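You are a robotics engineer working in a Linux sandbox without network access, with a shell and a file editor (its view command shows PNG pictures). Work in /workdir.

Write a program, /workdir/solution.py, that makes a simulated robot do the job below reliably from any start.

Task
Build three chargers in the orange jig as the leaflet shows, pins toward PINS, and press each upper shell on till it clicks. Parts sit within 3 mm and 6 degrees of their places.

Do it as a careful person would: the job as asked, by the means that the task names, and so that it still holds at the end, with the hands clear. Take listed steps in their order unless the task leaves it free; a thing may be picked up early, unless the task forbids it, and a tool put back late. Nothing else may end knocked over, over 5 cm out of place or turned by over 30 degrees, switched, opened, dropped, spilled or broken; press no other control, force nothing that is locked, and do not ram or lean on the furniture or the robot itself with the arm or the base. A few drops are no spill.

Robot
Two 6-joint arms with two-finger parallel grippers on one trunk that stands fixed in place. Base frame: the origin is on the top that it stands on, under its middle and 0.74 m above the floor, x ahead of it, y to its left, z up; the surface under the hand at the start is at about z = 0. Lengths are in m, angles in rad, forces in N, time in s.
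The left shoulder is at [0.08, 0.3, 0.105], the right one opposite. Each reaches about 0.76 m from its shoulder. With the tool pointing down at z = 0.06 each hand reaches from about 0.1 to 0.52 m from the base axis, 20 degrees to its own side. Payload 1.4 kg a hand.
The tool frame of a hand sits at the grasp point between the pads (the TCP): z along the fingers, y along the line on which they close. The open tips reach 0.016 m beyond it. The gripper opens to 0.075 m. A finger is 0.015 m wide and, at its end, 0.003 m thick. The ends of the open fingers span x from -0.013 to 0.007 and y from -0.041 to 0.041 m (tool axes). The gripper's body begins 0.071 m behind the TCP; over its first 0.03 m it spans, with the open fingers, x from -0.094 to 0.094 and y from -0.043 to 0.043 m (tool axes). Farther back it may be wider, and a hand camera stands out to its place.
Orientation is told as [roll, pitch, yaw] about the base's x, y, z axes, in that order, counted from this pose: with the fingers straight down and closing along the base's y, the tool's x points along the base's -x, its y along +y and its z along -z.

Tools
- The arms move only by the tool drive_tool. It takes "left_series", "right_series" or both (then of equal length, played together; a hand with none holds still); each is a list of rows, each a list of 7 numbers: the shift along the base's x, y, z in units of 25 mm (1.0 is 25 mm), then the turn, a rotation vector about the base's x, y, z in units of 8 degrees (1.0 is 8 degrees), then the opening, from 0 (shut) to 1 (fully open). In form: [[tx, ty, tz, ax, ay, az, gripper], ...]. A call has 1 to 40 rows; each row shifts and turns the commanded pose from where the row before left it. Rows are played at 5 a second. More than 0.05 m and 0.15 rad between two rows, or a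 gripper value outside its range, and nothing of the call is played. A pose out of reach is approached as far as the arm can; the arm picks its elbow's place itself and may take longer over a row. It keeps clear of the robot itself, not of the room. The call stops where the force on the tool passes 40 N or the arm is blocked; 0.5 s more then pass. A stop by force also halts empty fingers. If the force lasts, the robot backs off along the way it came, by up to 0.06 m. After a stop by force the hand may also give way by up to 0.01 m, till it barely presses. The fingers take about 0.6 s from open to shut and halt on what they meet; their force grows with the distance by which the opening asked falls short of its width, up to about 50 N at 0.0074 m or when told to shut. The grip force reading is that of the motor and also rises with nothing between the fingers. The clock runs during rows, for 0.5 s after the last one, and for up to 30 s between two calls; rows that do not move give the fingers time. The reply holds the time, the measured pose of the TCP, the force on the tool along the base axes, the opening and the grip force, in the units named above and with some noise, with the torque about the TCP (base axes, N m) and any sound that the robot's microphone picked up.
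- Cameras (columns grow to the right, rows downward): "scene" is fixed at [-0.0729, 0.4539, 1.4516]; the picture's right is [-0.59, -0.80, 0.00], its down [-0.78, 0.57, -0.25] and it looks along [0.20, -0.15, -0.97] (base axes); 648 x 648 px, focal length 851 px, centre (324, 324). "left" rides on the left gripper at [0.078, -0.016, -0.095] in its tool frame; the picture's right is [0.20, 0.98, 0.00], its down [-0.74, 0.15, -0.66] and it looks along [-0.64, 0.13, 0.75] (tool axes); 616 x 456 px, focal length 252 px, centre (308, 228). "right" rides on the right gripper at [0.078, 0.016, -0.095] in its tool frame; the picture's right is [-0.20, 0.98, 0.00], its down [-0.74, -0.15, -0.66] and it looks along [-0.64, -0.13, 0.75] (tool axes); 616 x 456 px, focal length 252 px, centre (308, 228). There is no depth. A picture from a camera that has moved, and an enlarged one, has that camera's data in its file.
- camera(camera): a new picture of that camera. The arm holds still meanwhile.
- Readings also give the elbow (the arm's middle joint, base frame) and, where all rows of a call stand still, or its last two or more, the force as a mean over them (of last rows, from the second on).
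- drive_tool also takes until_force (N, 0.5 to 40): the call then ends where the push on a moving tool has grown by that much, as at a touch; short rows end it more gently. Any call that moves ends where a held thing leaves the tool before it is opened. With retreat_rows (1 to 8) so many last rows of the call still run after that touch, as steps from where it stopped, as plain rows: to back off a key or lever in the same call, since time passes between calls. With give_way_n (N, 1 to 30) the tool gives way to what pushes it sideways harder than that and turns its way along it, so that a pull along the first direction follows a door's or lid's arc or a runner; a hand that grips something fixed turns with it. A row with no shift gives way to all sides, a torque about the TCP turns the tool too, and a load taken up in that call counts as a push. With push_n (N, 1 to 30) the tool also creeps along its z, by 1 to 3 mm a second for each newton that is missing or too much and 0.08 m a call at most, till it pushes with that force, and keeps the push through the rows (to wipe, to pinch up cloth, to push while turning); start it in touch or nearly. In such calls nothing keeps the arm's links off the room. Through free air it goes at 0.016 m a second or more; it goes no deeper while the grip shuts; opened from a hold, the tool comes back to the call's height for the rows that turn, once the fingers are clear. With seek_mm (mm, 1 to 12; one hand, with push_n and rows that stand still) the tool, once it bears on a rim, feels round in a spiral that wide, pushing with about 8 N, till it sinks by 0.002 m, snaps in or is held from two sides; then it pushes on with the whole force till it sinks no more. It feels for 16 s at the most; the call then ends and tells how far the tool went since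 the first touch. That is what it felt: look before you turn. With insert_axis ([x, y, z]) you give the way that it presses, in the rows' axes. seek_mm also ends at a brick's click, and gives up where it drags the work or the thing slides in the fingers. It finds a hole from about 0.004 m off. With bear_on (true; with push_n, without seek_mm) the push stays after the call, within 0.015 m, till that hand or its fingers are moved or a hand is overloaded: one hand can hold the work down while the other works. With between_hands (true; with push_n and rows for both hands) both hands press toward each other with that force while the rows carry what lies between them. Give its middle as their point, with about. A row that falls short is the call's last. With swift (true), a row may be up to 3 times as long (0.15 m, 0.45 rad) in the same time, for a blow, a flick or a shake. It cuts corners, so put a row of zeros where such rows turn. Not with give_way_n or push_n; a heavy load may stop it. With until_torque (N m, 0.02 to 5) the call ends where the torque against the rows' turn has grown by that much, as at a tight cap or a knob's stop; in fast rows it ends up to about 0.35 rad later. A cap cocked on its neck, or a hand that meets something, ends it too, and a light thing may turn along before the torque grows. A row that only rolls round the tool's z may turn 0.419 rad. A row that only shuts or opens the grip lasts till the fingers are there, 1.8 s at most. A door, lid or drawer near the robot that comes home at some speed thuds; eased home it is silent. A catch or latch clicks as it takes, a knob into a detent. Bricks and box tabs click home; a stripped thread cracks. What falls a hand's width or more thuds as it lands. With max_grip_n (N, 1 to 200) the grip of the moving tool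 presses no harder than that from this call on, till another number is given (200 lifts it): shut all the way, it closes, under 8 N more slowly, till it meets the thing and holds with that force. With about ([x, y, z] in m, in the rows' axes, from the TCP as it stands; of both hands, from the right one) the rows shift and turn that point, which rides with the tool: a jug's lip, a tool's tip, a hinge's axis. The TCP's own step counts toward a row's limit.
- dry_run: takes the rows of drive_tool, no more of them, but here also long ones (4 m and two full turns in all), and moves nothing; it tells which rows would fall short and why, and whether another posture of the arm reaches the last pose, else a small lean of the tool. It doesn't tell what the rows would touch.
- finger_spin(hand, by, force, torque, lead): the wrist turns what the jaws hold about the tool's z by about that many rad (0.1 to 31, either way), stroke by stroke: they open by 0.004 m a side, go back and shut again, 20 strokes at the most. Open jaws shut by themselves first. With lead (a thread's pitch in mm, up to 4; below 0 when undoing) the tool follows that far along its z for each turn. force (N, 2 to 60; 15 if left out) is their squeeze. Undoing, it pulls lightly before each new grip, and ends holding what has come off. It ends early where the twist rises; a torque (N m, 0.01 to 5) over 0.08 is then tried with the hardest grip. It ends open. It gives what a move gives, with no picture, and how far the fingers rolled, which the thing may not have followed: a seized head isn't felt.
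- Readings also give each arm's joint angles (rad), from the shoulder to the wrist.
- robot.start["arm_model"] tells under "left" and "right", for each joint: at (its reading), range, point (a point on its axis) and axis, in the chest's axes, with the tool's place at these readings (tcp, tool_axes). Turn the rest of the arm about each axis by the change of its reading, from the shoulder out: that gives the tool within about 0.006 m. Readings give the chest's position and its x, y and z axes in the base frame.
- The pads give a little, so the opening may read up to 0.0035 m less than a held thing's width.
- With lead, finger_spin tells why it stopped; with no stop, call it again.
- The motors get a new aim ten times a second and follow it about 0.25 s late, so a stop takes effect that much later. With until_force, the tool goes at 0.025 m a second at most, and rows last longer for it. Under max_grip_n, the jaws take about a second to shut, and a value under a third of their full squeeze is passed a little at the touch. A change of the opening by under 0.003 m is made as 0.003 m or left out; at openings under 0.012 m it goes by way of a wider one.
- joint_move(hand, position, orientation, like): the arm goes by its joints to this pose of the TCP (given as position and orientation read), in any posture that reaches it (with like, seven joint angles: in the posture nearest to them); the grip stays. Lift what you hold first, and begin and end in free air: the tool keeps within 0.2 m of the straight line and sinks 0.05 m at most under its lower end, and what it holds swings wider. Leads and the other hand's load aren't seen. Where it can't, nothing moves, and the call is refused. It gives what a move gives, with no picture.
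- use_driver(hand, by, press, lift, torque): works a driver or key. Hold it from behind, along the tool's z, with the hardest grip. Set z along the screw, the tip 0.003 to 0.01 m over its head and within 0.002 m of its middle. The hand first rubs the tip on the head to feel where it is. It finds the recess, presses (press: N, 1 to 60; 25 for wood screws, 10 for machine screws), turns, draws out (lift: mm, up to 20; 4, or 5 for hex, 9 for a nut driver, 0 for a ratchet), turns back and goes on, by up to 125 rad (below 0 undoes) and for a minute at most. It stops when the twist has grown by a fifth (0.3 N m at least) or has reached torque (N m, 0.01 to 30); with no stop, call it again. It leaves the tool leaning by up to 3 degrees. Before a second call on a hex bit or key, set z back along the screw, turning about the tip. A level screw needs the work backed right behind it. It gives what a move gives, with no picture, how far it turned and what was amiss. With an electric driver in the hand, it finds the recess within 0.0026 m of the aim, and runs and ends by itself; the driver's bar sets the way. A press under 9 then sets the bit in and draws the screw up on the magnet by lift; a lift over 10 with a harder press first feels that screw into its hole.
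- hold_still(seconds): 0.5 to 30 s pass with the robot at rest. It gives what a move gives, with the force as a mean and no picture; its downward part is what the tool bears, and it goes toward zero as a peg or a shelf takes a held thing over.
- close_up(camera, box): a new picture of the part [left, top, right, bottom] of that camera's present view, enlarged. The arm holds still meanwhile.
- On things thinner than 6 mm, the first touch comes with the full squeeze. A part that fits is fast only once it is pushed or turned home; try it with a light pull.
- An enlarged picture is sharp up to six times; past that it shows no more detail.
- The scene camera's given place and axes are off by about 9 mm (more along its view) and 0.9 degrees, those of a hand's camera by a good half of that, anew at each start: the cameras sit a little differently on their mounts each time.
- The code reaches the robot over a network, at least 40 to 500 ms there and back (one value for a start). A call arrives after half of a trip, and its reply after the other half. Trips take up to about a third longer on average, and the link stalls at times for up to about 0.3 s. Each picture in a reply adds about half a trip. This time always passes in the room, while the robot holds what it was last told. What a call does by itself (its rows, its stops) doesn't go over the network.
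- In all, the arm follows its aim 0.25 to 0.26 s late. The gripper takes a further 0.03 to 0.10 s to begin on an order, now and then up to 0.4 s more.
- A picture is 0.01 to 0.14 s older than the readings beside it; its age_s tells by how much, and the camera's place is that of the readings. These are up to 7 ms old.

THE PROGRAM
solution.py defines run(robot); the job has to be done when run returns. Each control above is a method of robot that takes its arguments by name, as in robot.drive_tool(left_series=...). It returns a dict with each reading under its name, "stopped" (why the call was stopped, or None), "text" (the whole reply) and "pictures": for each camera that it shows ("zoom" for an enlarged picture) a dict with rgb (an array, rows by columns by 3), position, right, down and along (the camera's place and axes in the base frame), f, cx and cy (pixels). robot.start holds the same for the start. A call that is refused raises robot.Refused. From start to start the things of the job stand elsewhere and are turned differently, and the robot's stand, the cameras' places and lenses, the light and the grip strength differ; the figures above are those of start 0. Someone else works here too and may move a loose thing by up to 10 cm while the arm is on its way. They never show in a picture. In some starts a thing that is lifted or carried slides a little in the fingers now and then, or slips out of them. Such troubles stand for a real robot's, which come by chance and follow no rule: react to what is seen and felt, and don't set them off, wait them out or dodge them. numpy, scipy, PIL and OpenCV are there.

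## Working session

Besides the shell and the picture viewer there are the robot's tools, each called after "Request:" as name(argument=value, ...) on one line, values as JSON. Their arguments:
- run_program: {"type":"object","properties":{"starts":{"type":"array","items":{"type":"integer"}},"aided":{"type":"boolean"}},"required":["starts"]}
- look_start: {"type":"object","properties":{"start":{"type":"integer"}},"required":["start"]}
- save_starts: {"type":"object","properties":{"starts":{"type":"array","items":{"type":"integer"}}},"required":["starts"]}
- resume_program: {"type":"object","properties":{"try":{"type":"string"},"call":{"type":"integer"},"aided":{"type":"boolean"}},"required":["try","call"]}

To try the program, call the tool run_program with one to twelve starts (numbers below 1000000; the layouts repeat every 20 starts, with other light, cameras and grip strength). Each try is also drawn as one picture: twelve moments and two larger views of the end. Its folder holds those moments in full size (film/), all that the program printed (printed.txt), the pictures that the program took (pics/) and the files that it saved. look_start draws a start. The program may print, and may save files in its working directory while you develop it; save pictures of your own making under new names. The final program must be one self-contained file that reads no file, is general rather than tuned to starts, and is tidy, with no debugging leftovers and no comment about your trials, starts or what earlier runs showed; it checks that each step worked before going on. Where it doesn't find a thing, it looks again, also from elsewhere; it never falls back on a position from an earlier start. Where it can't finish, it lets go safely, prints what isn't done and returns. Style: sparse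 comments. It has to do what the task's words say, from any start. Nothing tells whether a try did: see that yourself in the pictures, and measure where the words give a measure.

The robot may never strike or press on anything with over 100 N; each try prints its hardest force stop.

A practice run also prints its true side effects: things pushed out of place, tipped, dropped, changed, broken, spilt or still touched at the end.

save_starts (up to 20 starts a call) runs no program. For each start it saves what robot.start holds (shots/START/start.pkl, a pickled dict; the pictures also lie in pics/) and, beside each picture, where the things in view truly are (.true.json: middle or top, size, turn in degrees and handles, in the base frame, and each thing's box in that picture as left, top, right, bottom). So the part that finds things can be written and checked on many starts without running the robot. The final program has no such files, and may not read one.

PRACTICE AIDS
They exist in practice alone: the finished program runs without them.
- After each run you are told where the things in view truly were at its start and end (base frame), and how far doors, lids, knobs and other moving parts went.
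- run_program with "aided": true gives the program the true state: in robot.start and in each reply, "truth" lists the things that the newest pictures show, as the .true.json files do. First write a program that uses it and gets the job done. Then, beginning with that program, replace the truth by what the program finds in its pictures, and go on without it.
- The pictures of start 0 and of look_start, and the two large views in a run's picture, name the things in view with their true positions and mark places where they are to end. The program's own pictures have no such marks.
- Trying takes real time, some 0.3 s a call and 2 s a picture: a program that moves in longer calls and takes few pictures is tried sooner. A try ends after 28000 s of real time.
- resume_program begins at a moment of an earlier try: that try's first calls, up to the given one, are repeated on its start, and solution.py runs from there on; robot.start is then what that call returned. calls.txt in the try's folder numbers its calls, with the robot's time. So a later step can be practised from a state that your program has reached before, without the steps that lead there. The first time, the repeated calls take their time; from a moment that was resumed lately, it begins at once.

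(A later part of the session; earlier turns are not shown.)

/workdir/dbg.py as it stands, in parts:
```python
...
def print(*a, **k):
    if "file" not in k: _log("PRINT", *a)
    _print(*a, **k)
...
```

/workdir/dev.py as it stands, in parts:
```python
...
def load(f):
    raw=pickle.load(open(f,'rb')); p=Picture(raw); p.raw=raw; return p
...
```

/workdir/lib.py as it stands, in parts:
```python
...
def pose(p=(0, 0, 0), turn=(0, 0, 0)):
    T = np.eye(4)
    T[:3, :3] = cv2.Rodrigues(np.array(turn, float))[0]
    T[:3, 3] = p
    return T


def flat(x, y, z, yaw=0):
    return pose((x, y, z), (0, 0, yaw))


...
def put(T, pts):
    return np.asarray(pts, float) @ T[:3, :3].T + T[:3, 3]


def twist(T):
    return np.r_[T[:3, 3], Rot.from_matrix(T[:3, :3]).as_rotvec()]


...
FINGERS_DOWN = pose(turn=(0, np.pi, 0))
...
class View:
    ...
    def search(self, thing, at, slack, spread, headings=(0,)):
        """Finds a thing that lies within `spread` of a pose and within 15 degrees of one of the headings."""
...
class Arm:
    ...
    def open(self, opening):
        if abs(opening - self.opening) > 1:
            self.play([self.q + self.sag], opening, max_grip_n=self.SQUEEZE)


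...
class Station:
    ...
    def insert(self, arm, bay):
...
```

```bash
cd /workdir && cat > tmp/body.py <<'E'
import sys; sys.path.insert(0,'.')
import pickle,re,collections
from lib import *
out=pickle.load(open('runs/023_start20/probe.pkl','rb'))
xs=np.arange(290,60,-8)
print(out[0][4]); print(collections.Counter(re.sub(r'\d+','',re.search(r'\(row \d+: ([^;(]*)',o[4])[1]) if 'short' in o[4] else 'ok' for o in out))
rows=[]
for yaw,lean,z,y,t in out:
    m=re.search(r'\(row (\d+): ([^;(]*)',t)
    if m: rows.append((y,xs[int(m[1])-1],yaw,lean,z,m[2][-12:]))
    else: rows.append((y,0,yaw,lean,z,'ok'))
for lean in (0,0.17,0.3):
    print('lean',lean)
    print(' | '.join(f"{y:.0f}:{x}{'b' if 'body' in w else '' if w=='ok' else w[-3:]} {yaw:+.1f} z{z}" for y,x,yaw,l,z,w in sorted(rows) if l==lean))
E
python tmp/body.py
```

```text
right hand would fall short: row 20, 21, 22, 23, 24, 25, 26, 27, 28, 29 (row 20: the arm would meet the robot's body; short by 0.009 m and 0.0 rad; no clear posture reaches the last pose from here; it does with the tool turned by [0.489, 0.192, 0.0] rad about the base axes)
Counter({"the arm would meet the robot's body": 150, 'ok': 65, 'joint  at its end ': 42, 'joint ,  at its end ': 2, 'the arm would meet the other arm': 1})
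lean 0
-477:98nd  +1.0 z35 | -470:0 +0.5 z80 | -469:122nd  +1.1 z80 | -461:0 +0.0 z35 | -458:0 -0.5 z20 | -456:0 -0.2 z60 | -456:0 -0.4 z80 | -453:106b -1.2 z20 | -444:0 -1.0 z60 | -440:74b -0.5 z35 | -437:0 +0.2 z80 | -427:0 +0.0 z80 | -415:122b +0.9 z60 | -402:186b -0.5 z35 | -398:154b -1.0 z20 | -392:130b -1.0 z80 | -389:186b -0.6 z20 | -381:146b +1.0 z80 | -376:186b +0.1 z20 | -374:154b +0.1 z20 | -373:130b -1.0 z80 | -373:146b +0.2 z20 | -370:154b -0.2 z80 | -368:162b +0.2 z20 | -363:202b -0.0 z20 | -363:146b +0.4 z60 | -352:138b +0.2 z80 | -350:162b +1.0 z80 | -347:170b +0.7 z35 | -342:146b -0.8 z35 | -334:162b -1.2 z35 | -333:154b +0.5 z80 | -327:178b +0.4 z60 | -323:154b +0.6 z80 | -323:146b -1.0 z35 | -317:186b +0.5 z60 | -313:170b -1.3 z80 | -306:170b -1.3 z80 | -305:186b +0.7 z20 | -305:178b -1.3 z60 | -298:170b -1.0 z80 | -295:218b +0.3 z20 | -294:178b +0.7 z60 | -290:178b -1.3 z80 | -282:146b -0.5 z60 | -270:170b -0.1 z20 | -256:146b -0.4 z80 | -255:178b -1.0 z20 | -243:170b -1.2 z60 | -237:162b -0.6 z35 | -229:162b +0.6 z80 | -227:178b +1.0 z60 | -224:186b +0.5 z35 | -217:186b +0.9 z35 | -213:162b -1.1 z20 | -208:138b -0.3 z60 | -200:130b -0.3 z35 | -192:146b -1.2 z60 | -177:82b -0.5 z80 | -176:98b -0.7 z80 | -171:154b +1.2 z20 | -163:122b -0.9 z35 | -161:0 +0.8 z35 | -156:122b -1.0 z20 | -151:114b -0.9 z20 | -142:0 +0.3 z80 | -138:0 -0.4 z80 | -124:0 +0.4 z35 | -123:0 +1.1 z35 | -113:0 +1.1 z80 | -110:0 +0.2 z60 | -107:0 -0.6 z80 | -102:0 +0.8 z35 | -101:0 -0.7 z60 | -87:0 +0.9 z20 | -85:0 -0.3 z60 | -84:0 +0.0 z80 | -82:0 +0.1 z20 | -78:66nd  -0.7 z35 | -75:0 -0.0 z35 | -67:0 -0.1 z80 | -66:0 +0.4 z60 | -65:66b -0.5 z60 | -55:0 +0.6 z80 | -54:0 +0.2 z60 | -48:0 +0.1 z20 | -46:74b +1.0 z60 | -41:0 -0.6 z80 | -40:138nd  -1.0 z20 | -38:0 -0.6 z35 | -26:194nd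  -1.1 z20 | -22:82b +0.8 z35 | -15:98b +1.3 z20 | -3:74b +0.5 z20 | 6:66b +1.3 z80 | 15:66b -0.4 z20 | 18:0 +1.2 z80 | 32:82b +0.4 z80 | 38:0 +0.1 z80 | 39:290nd  -1.3 z20 | 43:82b -0.5 z20 | 49:0 +0.1 z80 | 68:0 +0.3 z20 | 72:0 +0.3 z35 | 73:0 +1.3 z35 | 76:0 -0.6 z60 | 93:0 +0.4 z60 | 98:290nd  -1.1 z20 | 99:0 +1.2 z35 | 104:290nd  +0.3 z60 | 107:290nd  +0.5 z80 | 109:290nd  +0.1 z80 | 111:0 -0.4 z20 | 118:0 -0.5 z20 | 119:290nd  +0.4 z35 | 122:290nd  +0.7 z80 | 123:290nd  +0.5 z60 | 127:290nd  +0.2 z80 | 132:0 -0.4 z35 | 135:290nd  +0.1 z80 | 144:290nd  -0.5 z60 | 146:290nd  +0.8 z60 | 155:194nd  -0.9 z60 | 156:290nd  +0.6 z20 | 158:290nd  -0.8 z60 | 160:290nd  +1.2 z60 | 178:290nd  +0.6 z60 | 184:290nd  -0.9 z60 | 186:290nd  +0.4 z20 | 197:290nd  +0.3 z80 | 198:290nd  -1.0 z80
lean 0.17
-468:66b +0.5 z20 | -448:98b -0.1 z20 | -439:122b +0.8 z20 | -438:138b -1.2 z35 | -408:138b -1.3 z20 | -389:146b +0.8 z20 | -383:202b -0.6 z35 | -367:162b +0.4 z60 | -338:138b -1.0 z60 | -336:210b +0.3 z60 | -333:170b +0.7 z20 | -331:234b +0.1 z20 | -303:162b -0.7 z35 | -296:186b +1.2 z35 | -286:210b +0.6 z35 | -283:178b +1.1 z60 | -266:178b -0.8 z20 | -264:178b -0.8 z35 | -263:178b -1.0 z20 | -262:162b -0.7 z80 | -262:154b +1.2 z80 | -251:162b -0.7 z80 | -251:162b -1.1 z80 | -237:162b -0.8 z80 | -211:122b +0.1 z35 | -210:122b +0.1 z20 | -179:90b +0.5 z20 | -158:162b +0.9 z35 | -148:162b +1.2 z20 | -139:74b -0.4 z35 | -138:0 +0.6 z60 | -136:90b +0.1 z20 | -117:0 -0.0 z60 | -107:0 -0.1 z80 | -100:0 -0.3 z60 | -93:0 +0.6 z35 | -79:0 +1.2 z60 | -74:0 +0.6 z35 | -69:0 +0.6 z80 | -50:74b +0.7 z60 | -29:98b +1.2 z20 | -15:74b +0.7 z60 | -9:282nd  -1.2 z80 | 10:122b +0.0 z20 | 13:98b +0.0 z35 | 30:202nd  -1.0 z20 | 31:90nd  -0.6 z60 | 37:98b +0.8 z35 | 46:98b +0.5 z80 | 47:98b +0.7 z80 | 56:66b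 -0.2 z20 | 63:0 +1.2 z35 | 72:0 +0.3 z20 | 80:0 +0.6 z60 | 91:0 -0.0 z35 | 100:66nd  -0.5 z35 | 140:0 +1.2 z35 | 164:290nd  -1.2 z35 | 166:290nd  +0.5 z60 | 167:290nd  -0.4 z60 | 180:290nd  -0.6 z60 | 187:290nd  -1.2 z35 | 189:290nd  -0.8 z35
lean 0.3
-435:114b +0.1 z20 | -434:202b -0.7 z20 | -424:178b -0.8 z60 | -409:154nd  +1.2 z80 | -405:122b +0.5 z80 | -400:154b +0.8 z20 | -388:146b +0.3 z80 | -386:146b +0.2 z20 | -370:194b -0.7 z60 | -367:162b +0.8 z80 | -341:202b -0.5 z60 | -340:178b +1.2 z60 | -339:162b +0.5 z80 | -317:170b -1.0 z80 | -311:186b -1.3 z20 | -305:154b -0.5 z60 | -286:162b -0.7 z80 | -285:250b +0.2 z35 | -282:218b +0.5 z80 | -270:186b -0.9 z60 | -269:146b -0.2 z80 | -248:154b -0.2 z20 | -245:178b -1.2 z20 | -244:170b -0.5 z20 | -232:138b +0.1 z35 | -226:154b -0.9 z80 | -214:154b -0.7 z60 | -203:138b -0.1 z60 | -200:154b -1.2 z20 | -129:0 +0.4 z80 | -126:0 +1.1 z80 | -80:0 +1.2 z35 | -74:66b +1.1 z20 | -60:0 +0.3 z80 | -44:82b +1.3 z35 | -35:66b +0.6 z80 | -31:98b +0.8 z20 | -27:98b +1.0 z20 | -22:0 +0.5 z80 | -14:90b +0.9 z35 | -7:66b +0.9 z80 | 2:138b +0.2 z35 | 21:122b +0.3 z80 | 22:74b -0.3 z35 | 33:138b +0.5 z20 | 39:146b +0.2 z20 | 52:66b -0.4 z60 | 55:66b -0.3 z35 | 59:90b +1.1 z35 | 67:122b +0.7 z35 | 74:0 -0.0 z35 | 79:0 -0.4 z60 | 80:66b -0.4 z20 | 87:90b +1.2 z20 | 88:0 +0.3 z60 | 108:90nd  -0.5 z20 | 125:0 +0.1 z35 | 134:290nd  -1.2 z35 | 142:0 +0.6 z80 | 155:122b +1.0 z20 | 157:290nd  -0.6 z20 | 171:146arm +0.4 z35 | 172:290nd  +1.2 z80 | 188:290nd  -0.5 z60 | 189:290nd  +0.2 z80 | 198:290nd  -0.8 z35
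```

```bash
cd /workdir && cat >> tmp/body.py <<'E'
print()
P=[]
for yaw,lean,z,y,t in out:
    m=re.search(r'short: row ([\d, ]+)\(row (\d+): ([^;(]*)',t)
    first=int(m[2])-1 if m else 99
    if m and 'body' not in m[3]: lab=[0]*first
    else: lab=([0]*first+[1])[:len(xs)]
    for x,l in zip(xs,lab):
        T=flat(x,y,z,yaw)@pose(turn=(0,-lean,0))@FINGERS_DOWN
        P.append((T,l))
L=np.array([l for _,l in P]); Ts=np.array([T for T,_ in P])
base=np.array([60,-300])
def feat(p): return np.array([put(T,p) for T in Ts])
tcp=feat((0,0,0)); 
for name,p in (('cam',(78,16,-95)),('cam2',(95,16,-95)),('tip',(110,16,-105))):
    c=feat(p); rc=np.linalg.norm(c[:,:2]-base,axis=1); rt=np.linalg.norm(feat((0,0,-85))[:,:2]-base,axis=1)
    near=tcp[:,1]<-100
    best=[]
    for Rc in range(40,140,3):
        for Rt in range(100,180,3):
            bad=(rc<Rc)|(rt<Rt)
            if not (L[near].astype(bool)&~bad[near]).any(): best.append(((bad&near&(L==0)).sum(),Rc,Rt))
    print(name,sorted(best)[:3], near.sum())
    mid=(~near)&(L==1)
    print('  trunk: cam x max',c[mid,0].max().round(),'cam y',c[mid,1].min().round(),c[mid,1].max().round(),'r',np.linalg.norm(c[mid,:2],axis=1).max().round(),'wrist r',np.linalg.norm(feat((0,0,-85))[mid,:2],axis=1).max().round())
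E
python tmp/body.py | tail -6
```

```text
cam [(np.int64(967), 40, 175), (np.int64(967), 43, 175), (np.int64(967), 46, 175)] 2717
  trunk: cam x max 60.0 cam y -157.0 136.0 r 157.0 wrist r 172.0
cam2 [(np.int64(967), 40, 175), (np.int64(967), 43, 175), (np.int64(967), 46, 175)] 2717
  trunk: cam x max 55.0 cam y -171.0 142.0 r 171.0 wrist r 172.0
tip [(np.int64(967), 40, 175), (np.int64(967), 43, 175), (np.int64(967), 46, 175)] 2717
  trunk: cam x max 50.0 cam y -186.0 149.0 r 186.0 wrist r 172.0
```

```bash
cd /workdir && cat >> tmp/body.py <<'E'
print('----')
cam=feat((78,16,-95)); trunk=(cam[:,0]<70)&(np.abs(cam[:,1])<170)
B=L.astype(bool)
for pts in ([(78,16,-95)],[(100,16,-95)],[(94,43,-86),(94,-43,-86)],[(94,43,-86),(94,-43,-86),(120,16,-120)],[(110,16,-130)]):
    rc=np.min([np.linalg.norm(feat(p)[:,:2]-base,axis=1) for p in pts],0); rt=np.linalg.norm(feat((0,0,-85))[:,:2]-base,axis=1)
    best=[]
    for Rc in range(20,140,3):
        for Rt in range(80,180,3):
            bad=(rc<Rc)|(rt<Rt)|trunk
            if not (B&~bad).any(): best.append((int((bad&~B&~trunk).sum()),Rc,Rt))
    print(pts,sorted(best)[:2])
rc=np.linalg.norm(cam[:,:2]-base,axis=1)
for i in np.flatnonzero(B&~trunk&(rc>85)&(rt>118)): print(tcp[i].round(), cam[i].round(), rc[i].round(), rt[i].round(), twist(Ts[i]@FINGERS_DOWN)[3:].round(2))
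E
python tmp/body.py | sed -n '/^----/,$p'
```

```text
----
[(78, 16, -95)] [(942, 20, 176), (942, 23, 176)]
[(100, 16, -95)] [(942, 20, 176), (942, 23, 176)]
[(94, 43, -86), (94, -43, -86)] [(942, 20, 176), (942, 23, 176)]
[(94, 43, -86), (94, -43, -86), (120, 16, -120)] [(942, 20, 176), (942, 23, 176)]
[(110, 16, -130)] [(942, 20, 176), (942, 23, 176)]
[ 146. -389.   20.] [  72. -448.  100.] 149.0 126.0 [ 0.07 -0.16  0.85]
[  74. -440.   35.] [  12. -391.  130.] 103.0 141.0 [-0.   -0.   -0.47]
[ 162. -237.   80.] [ 111. -158.  160.] 151.0 118.0 [-0.07 -0.16 -0.83]
[ 170. -347.   35.] [ 102. -388.  130.] 98.0 120.0 [ 0.   -0.    0.74]
[ 162. -367.   80.] [  77. -426.  148.] 127.0 119.0 [ 0.11 -0.29  0.75]
[ 162. -213.   20.] [ 144. -135.  115.] 185.0 134.0 [-0.   -0.   -1.14]
[ 154. -214.   60.] [  86. -136.  128.] 166.0 127.0 [-0.1  -0.29 -0.69]
[ 178. -255.   20.] [ 153. -180.  115.] 152.0 126.0 [-0.   -0.   -1.05]
[ 122. -439.   20.] [  44. -491.  100.] 192.0 157.0 [ 0.06 -0.16  0.76]
[ 162. -148.   20.] [ 110. -227.  100.] 88.0 169.0 [ 0.1  -0.15  1.15]
[ 114. -435.   20.] [  10. -427.   88.] 136.0 140.0 [ 0.01 -0.3   0.08]
[  98. -448.   20.] [   8. -421.  100.] 132.0 148.0 [-0.01 -0.17 -0.12]
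[ 186. -270.   60.] [ 139. -178.  128.] 145.0 122.0 [-0.14 -0.28 -0.94]
[ 250. -285.   35.] [ 146. -285.  103.] 87.0 166.0 [ 0.02 -0.3   0.15]
[ 186. -311.   20.] [ 173. -208.   88.] 146.0 120.0 [-0.19 -0.26 -1.28]
[ 170. -243.   60.] [ 161. -164.  155.] 169.0 124.0 [-0.   -0.   -1.25]
[ 138. -208.   60.] [  67. -171.  155.] 129.0 121.0 [-0.   -0.   -0.28]
[ 122. -405.   80.] [  23. -437.  148.] 142.0 122.0 [ 0.07 -0.29  0.47]
[ 162. -237.   35.] [ 108. -178.  130.] 131.0 120.0 [-0.   -0.   -0.63]
[ 178. -305.   60.] [ 170. -225.  155.] 133.0 118.0 [-0.   -0.   -1.27]
[ 122. -163.   35.] [ 83. -93. 130.] 208.0 151.0 [-0.   -0.   -0.86]
[ 146. -192.   60.] [ 130. -114.  155.] 199.0 138.0 [-0.   -0.   -1.17]
[ 122. -156.   20.] [ 90. -83. 115.] 219.0 156.0 [-0.   -0.   -0.96]
[ 178. -340.   60.] [ 127. -430.  128.] 147.0 126.0 [ 0.18 -0.26  1.2 ]
[ 202. -434.   20.] [ 134. -356.   88.] 93.0 170.0 [-0.1  -0.29 -0.69]
[ 178. -263.   20.] [ 143. -176.  100.] 150.0 121.0 [-0.09 -0.16 -1.02]
[ 162. -158.   35.] [  92. -220.  115.] 86.0 161.0 [ 0.08 -0.16  0.9 ]
[ 114. -151.   20.] [ 76. -81. 115.] 220.0 159.0 [-0.   -0.   -0.87]
[ 154. -200.   20.] [ 127. -100.   88.] 211.0 149.0 [-0.17 -0.27 -1.14]
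[ 122. -415.   60.] [  61. -465.  155.] 165.0 130.0 [ 0.   -0.    0.89]
[ 186. -296.   35.] [ 137. -377.  115.] 108.0 121.0 [ 0.1  -0.15  1.19]
[ 154. -400.   20.] [  72. -463.   88.] 163.0 141.0 [ 0.12 -0.28  0.81]
[ 178. -245.   20.] [ 155. -144.   88.] 182.0 134.0 [-0.18 -0.26 -1.18]
[ 154. -226.   80.] [ 107. -133.  148.] 173.0 124.0 [-0.14 -0.28 -0.94]
[ 146. -381.   80.] [  90. -438.  175.] 141.0 118.0 [ 0.   -0.    0.99]
[  66. -468.   20.] [ -25. -494.  100.] 212.0 174.0 [ 0.04 -0.17  0.45]
[ 178. -290.   80.] [ 170. -211.  175.] 141.0 118.0 [-0.   -0.   -1.27]
```

```bash
cd /workdir && grep -l "short by 0.04" runs/0*/log.txt | head -3; f=$(grep -l "short by 0.04" runs/0*/log.txt | head -1); grep -n -m2 -B2 -A6 "short by 0.04" $f | grep -v "fit #\|best #" | cut -c1-220; echo; grep -A9 "TEXT.*out of reach" runs/022_start25/log.txt | grep "TEXT\|move" | cut -c1-200 | head -12
```

```text
runs/013_start45/log.txt
140-  97    223    l move3 111111 at [199.1 167.3 133.8] miss -40.9 -22.1 1.1 1 7 -169 | dq [237. -35.  23.  16.  -2.  68.] sag [ 8.  1. -1.  3.  1.  5.] F [0.8, -2.1, 2.3] w 53.4
141-  99    228    l move15 111111 at [218.9 465.8 133.6] miss -41.5 -22.4 1.1 -6 0 -172 | dq [ -46. -157.  148.   16.  -12. -218.] sag [ 3. -3.  4.  8. -3.  1.] F [-1.1, -1.8, -0.9] w 53.4
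142: 100    230   TEXT ["right hand out of reach, approached as far as the arm can: row 2 (row 2: the arm would meet the robot's body; short by 0.042 m and 0.035 rad)"] None
143- 101    231    r move30 111111 at [ 70.5 -50.4  18.3] miss 82.5 -94.4 118.1 110 136 1519 | dq [ -371.  -171.  -301.   402.   -45. -1897.] sag [-25. -15.  -6. -15. -22.  13.] F [4.2, -12.9, 17.5] w 57.8
144- 103    233   TEXT ["right hand out of reach, approached as far as the arm can: row 1 (row 1: the arm would meet the robot's body; short by 0.016 m and 0.14 rad)"] None
145- 104    234   TEXT ["right hand out of reach, approached as far as the arm can: row 2 (row 2: the arm would meet the robot's body; short by 0.015 m and 0.017 rad)"] None
146- 104    234    r move42 111111 at [ 69.1 -51.7  17. ] miss 103.8 -375.8 120.1 119 28 -323 | dq [-2232.  -213.  -281.   470.   -57. -1911.] sag [-29. -20. -10. -11. -27.   9.] F [6.8, -3.1, 15.1] w 58.1
147- 105    240    l move25 111111 at [374.1  97.5 136.5] miss -35.7 -23.8 -1.6 0 -5 -177 | dq [118. -78. 123. -48.   1. -59.] sag [ 8. -8.  8.  3. -3. -4.] F [-5.1, 3.0, -2.2] w 53.4
148- 107    243    l move3 111111 at [410.3 195.  131.9] miss -36.9 -22.0 3.0 -4 -6 -168 | dq [  99. -133.  182.  -55.   -4.  -69.] sag [ 12. -12.  13.  -1.  -4.  -8.] F [4.9, -1.3, 2.7] w 53.4
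--
160- 117    263    l move3 111111 at [193.6 173.8 133.6] miss -35.6 -28.8 1.5 -8 -1 -169 | dq [243. -14.   3.   3.  -2.  74.] sag [ 17. -16.  14.   5.  -6.  -4.] F [-1.7, -0.8, 0.7] w 53.4
161- 119    270    l move15 111111 at [220.6 462.9 134.2] miss -43.1 -19.4 0.5 -4 8 -163 | dq [ -54. -149.  143.   18.   -6. -217.] sag [ 12. -21.  18.  10.  -7.  -8.] F [-2.4, -2.8, -2.9] w 53.4
162: 120    271   TEXT ["right hand out of reach, approached as far as the arm can: row 1 (row 1: the arm would meet the robot's body; short by 0.042 m and 0.035 rad)"] None
163- 121    271    r move30 111111 at [ 69.  -50.7  17.2] miss 83.7 -94.0 119.9 41 138 1548 | dq [ -397.  -122.  -354.   454.   -72. -1950.] sag [-43. -24. -24.   3. -40.  -5.] F [11.0, -5.2, 20.2] w 58.8
164- 123    274   TEXT ['right hand out of reach, approached as far as the arm can: row 1 (row 1: joint 6 at its end (1 is at the shoulder); short by 0.015 m and 0.122 rad)'] None
165- 124    274   TEXT ["right hand out of reach, approached as far as the arm can: row 1 (row 1: the arm would meet the robot's body; short by 0.017 m and 0.017 rad)"] None
166- 124    274    r move42 111111 at [ 68.9 -50.6  17.3] miss 103.6 -376.8 119.9 122 45 -322 | dq [-2244.  -213.  -277.   468.   -72. -1923.] sag [-47. -29. -28.   7. -45.  -9.] F [12.5, -4.6, 19.9] w 58.8
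167- 125    279    l move24 111111 at [370.3  94.3 137.6] miss -31.7 -20.7 -2.7 -1 -6 -153 | dq [104. -73. 120. -52.   1. -49.] sag [ 17. -25.  23.   5.  -7. -13.] F [-4.5, 2.9, -2.3] w 53.4
168- 127    282    l move3 111111 at [406.2 195.3 135.1] miss -32.8 -22.4 -0.2 -1 -2 -152 | dq [  96. -111.  162.  -52.   -3.  -56.] sag [ 21. -30.  27.   1.  -8. -17.] F [8.4, -2.3, 3.1] w 53.4

1215   2848   TEXT ["right hand out of reach, approached as far as the arm can: row 18 (row 18: the arm would meet the robot's body; short by 0.01 m and 0.0 rad)"] None
1217   2851    r move5 111111 at [ 237.6 -344.7  139.9] miss 1.5 -0.8 -5.1 -33 -6 12 | dq [ 25.  -2.  18. -25.  32.  15.] sag [-15.   7. -30.  29. -23.  -5.] F [-2.4, 1.0, -1.9] w 69.7
1221   2858   TEXT ["right hand out of reach, approached as far as the arm can: row 10 (row 10: the arm would meet the robot's body; short by 0.005 m and 0.017 rad)"] None
1223   2861    r move6 111111 at [ 238.7 -349.4  139.1] miss -0.5 0.2 -4.2 -25 -2 4 | dq [ 21.  -7.  20. -18.  24.  18.] sag [-10.   4. -24.  24. -18.   0.] F [-2.1, 1.2, -1.4] w 69.9
1227   2869   TEXT ["right hand out of reach, approached as far as the arm can: row 9 (row 9: the arm would meet the robot's body; short by 0.003 m and 0.0 rad)"] None
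1229   2872    r move6 111111 at [ 237.5 -347.2  135.5] miss 0.7 -1.8 -0.7 -18 -14 6 | dq [  7. -10.   7. -12.  17.   1.] sag [ -8.   0. -22.  20. -13.   0.] F [-2.5, 0.5, -2.3] w 69.9
1233   2879   TEXT ["right hand out of reach, approached as far as the arm can: row 9 (row 9: the arm would meet the robot's body; short by 0.007 m and 0.017 rad)"] None
1235   2882    r move6 111111 at [ 240.3 -346.7  134.8] miss -1.7 -1.2 0.2 -9 -2 -2 | dq [-0. -9.  5.  1.  9.  3.] sag [ -8.  -3. -20.  20. -10.   1.] F [-2.4, 1.1, -2.1] w 70.0
1239   2889   TEXT ["right hand out of reach, approached as far as the arm can: row 9 (row 9: the arm would meet the robot's body; short by 0.005 m and 0.017 rad)"] None
1241   2892    r move6 111111 at [ 238.3 -349.6  134.1] miss -0.4 -0.6 0.9 -4 1 11 | dq [ 3. -0. -3.  4.  5. -8.] sag [ -7.  -3. -21.  21.  -8.  -1.] F [-1.3, 1.7, -1.2] w 70.1
1245   2899   TEXT ["right hand out of reach, approached as far as the arm can: row 9 (row 9: the arm would meet the robot's body; short by 0.007 m and 0.017 rad)"] None
1248   2903    l move0 111111 at [178.5 442.7 134.5] miss -0.2 -0.5 0.5 -5 1 -1 | dq [-1.  3. -4.  6. -2. -2.] sag [ 0. -3.  2.  1. -4.  1.] F [0.0, 0.1, 1.1] w 33.5
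```

```bash
cd /workdir && python - <<'E'
import pickle, numpy as np
np.set_printoptions(precision=1, suppress=True)
rec=pickle.load(open('runs/022_start25/rec.pkl','rb'))
S=np.zeros(3)
for n in range(1213,1246):
    name,kw,rep=rec['calls'][n-1]
    if 'right_series' in kw:
        S+=np.array(kw['right_series'])[:,:3].sum(0)*25
        print(n, np.array(rep['right_position'])*1000-S, 'reach' in rep['text'])
E
```

```text
1213 [ 301.1 -133.4   47.2] False
1214 [ 303.  -131.8   47.8] False
1215 [ 307.4 -131.6   77.2] True
1216 [ 302.3 -132.2   73. ] False
1217 [ 303.3 -131.9   72.6] False
1220 [ 304.  -131.6   73.1] False
1221 [ 307.  -132.1   81.8] True
1222 [ 303.5 -132.5   76.9] False
1223 [ 305.  -132.5   78.1] False
1226 [ 306.  -133.6   78. ] False
1227 [ 309.5 -133.8   86.8] True
1228 [ 307.  -134.4   81.6] False
1229 [ 306.4 -132.5   80.9] False
1232 [ 308.  -133.8   82. ] False
1233 [ 310.9 -134.6   93.1] True
1234 [ 308.3 -134.4   87.4] False
1235 [ 309.9 -133.    86.6] False
1238 [ 311.3 -134.5   87.5] False
1239 [ 313.3 -136.5   98.4] True
1240 [ 311.3 -137.    93. ] False
1241 [ 311.8 -135.    91.1] False
1244 [ 313.8 -136.5   92.6] False
1245 [ 315.3 -137.7  103.6] True
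```

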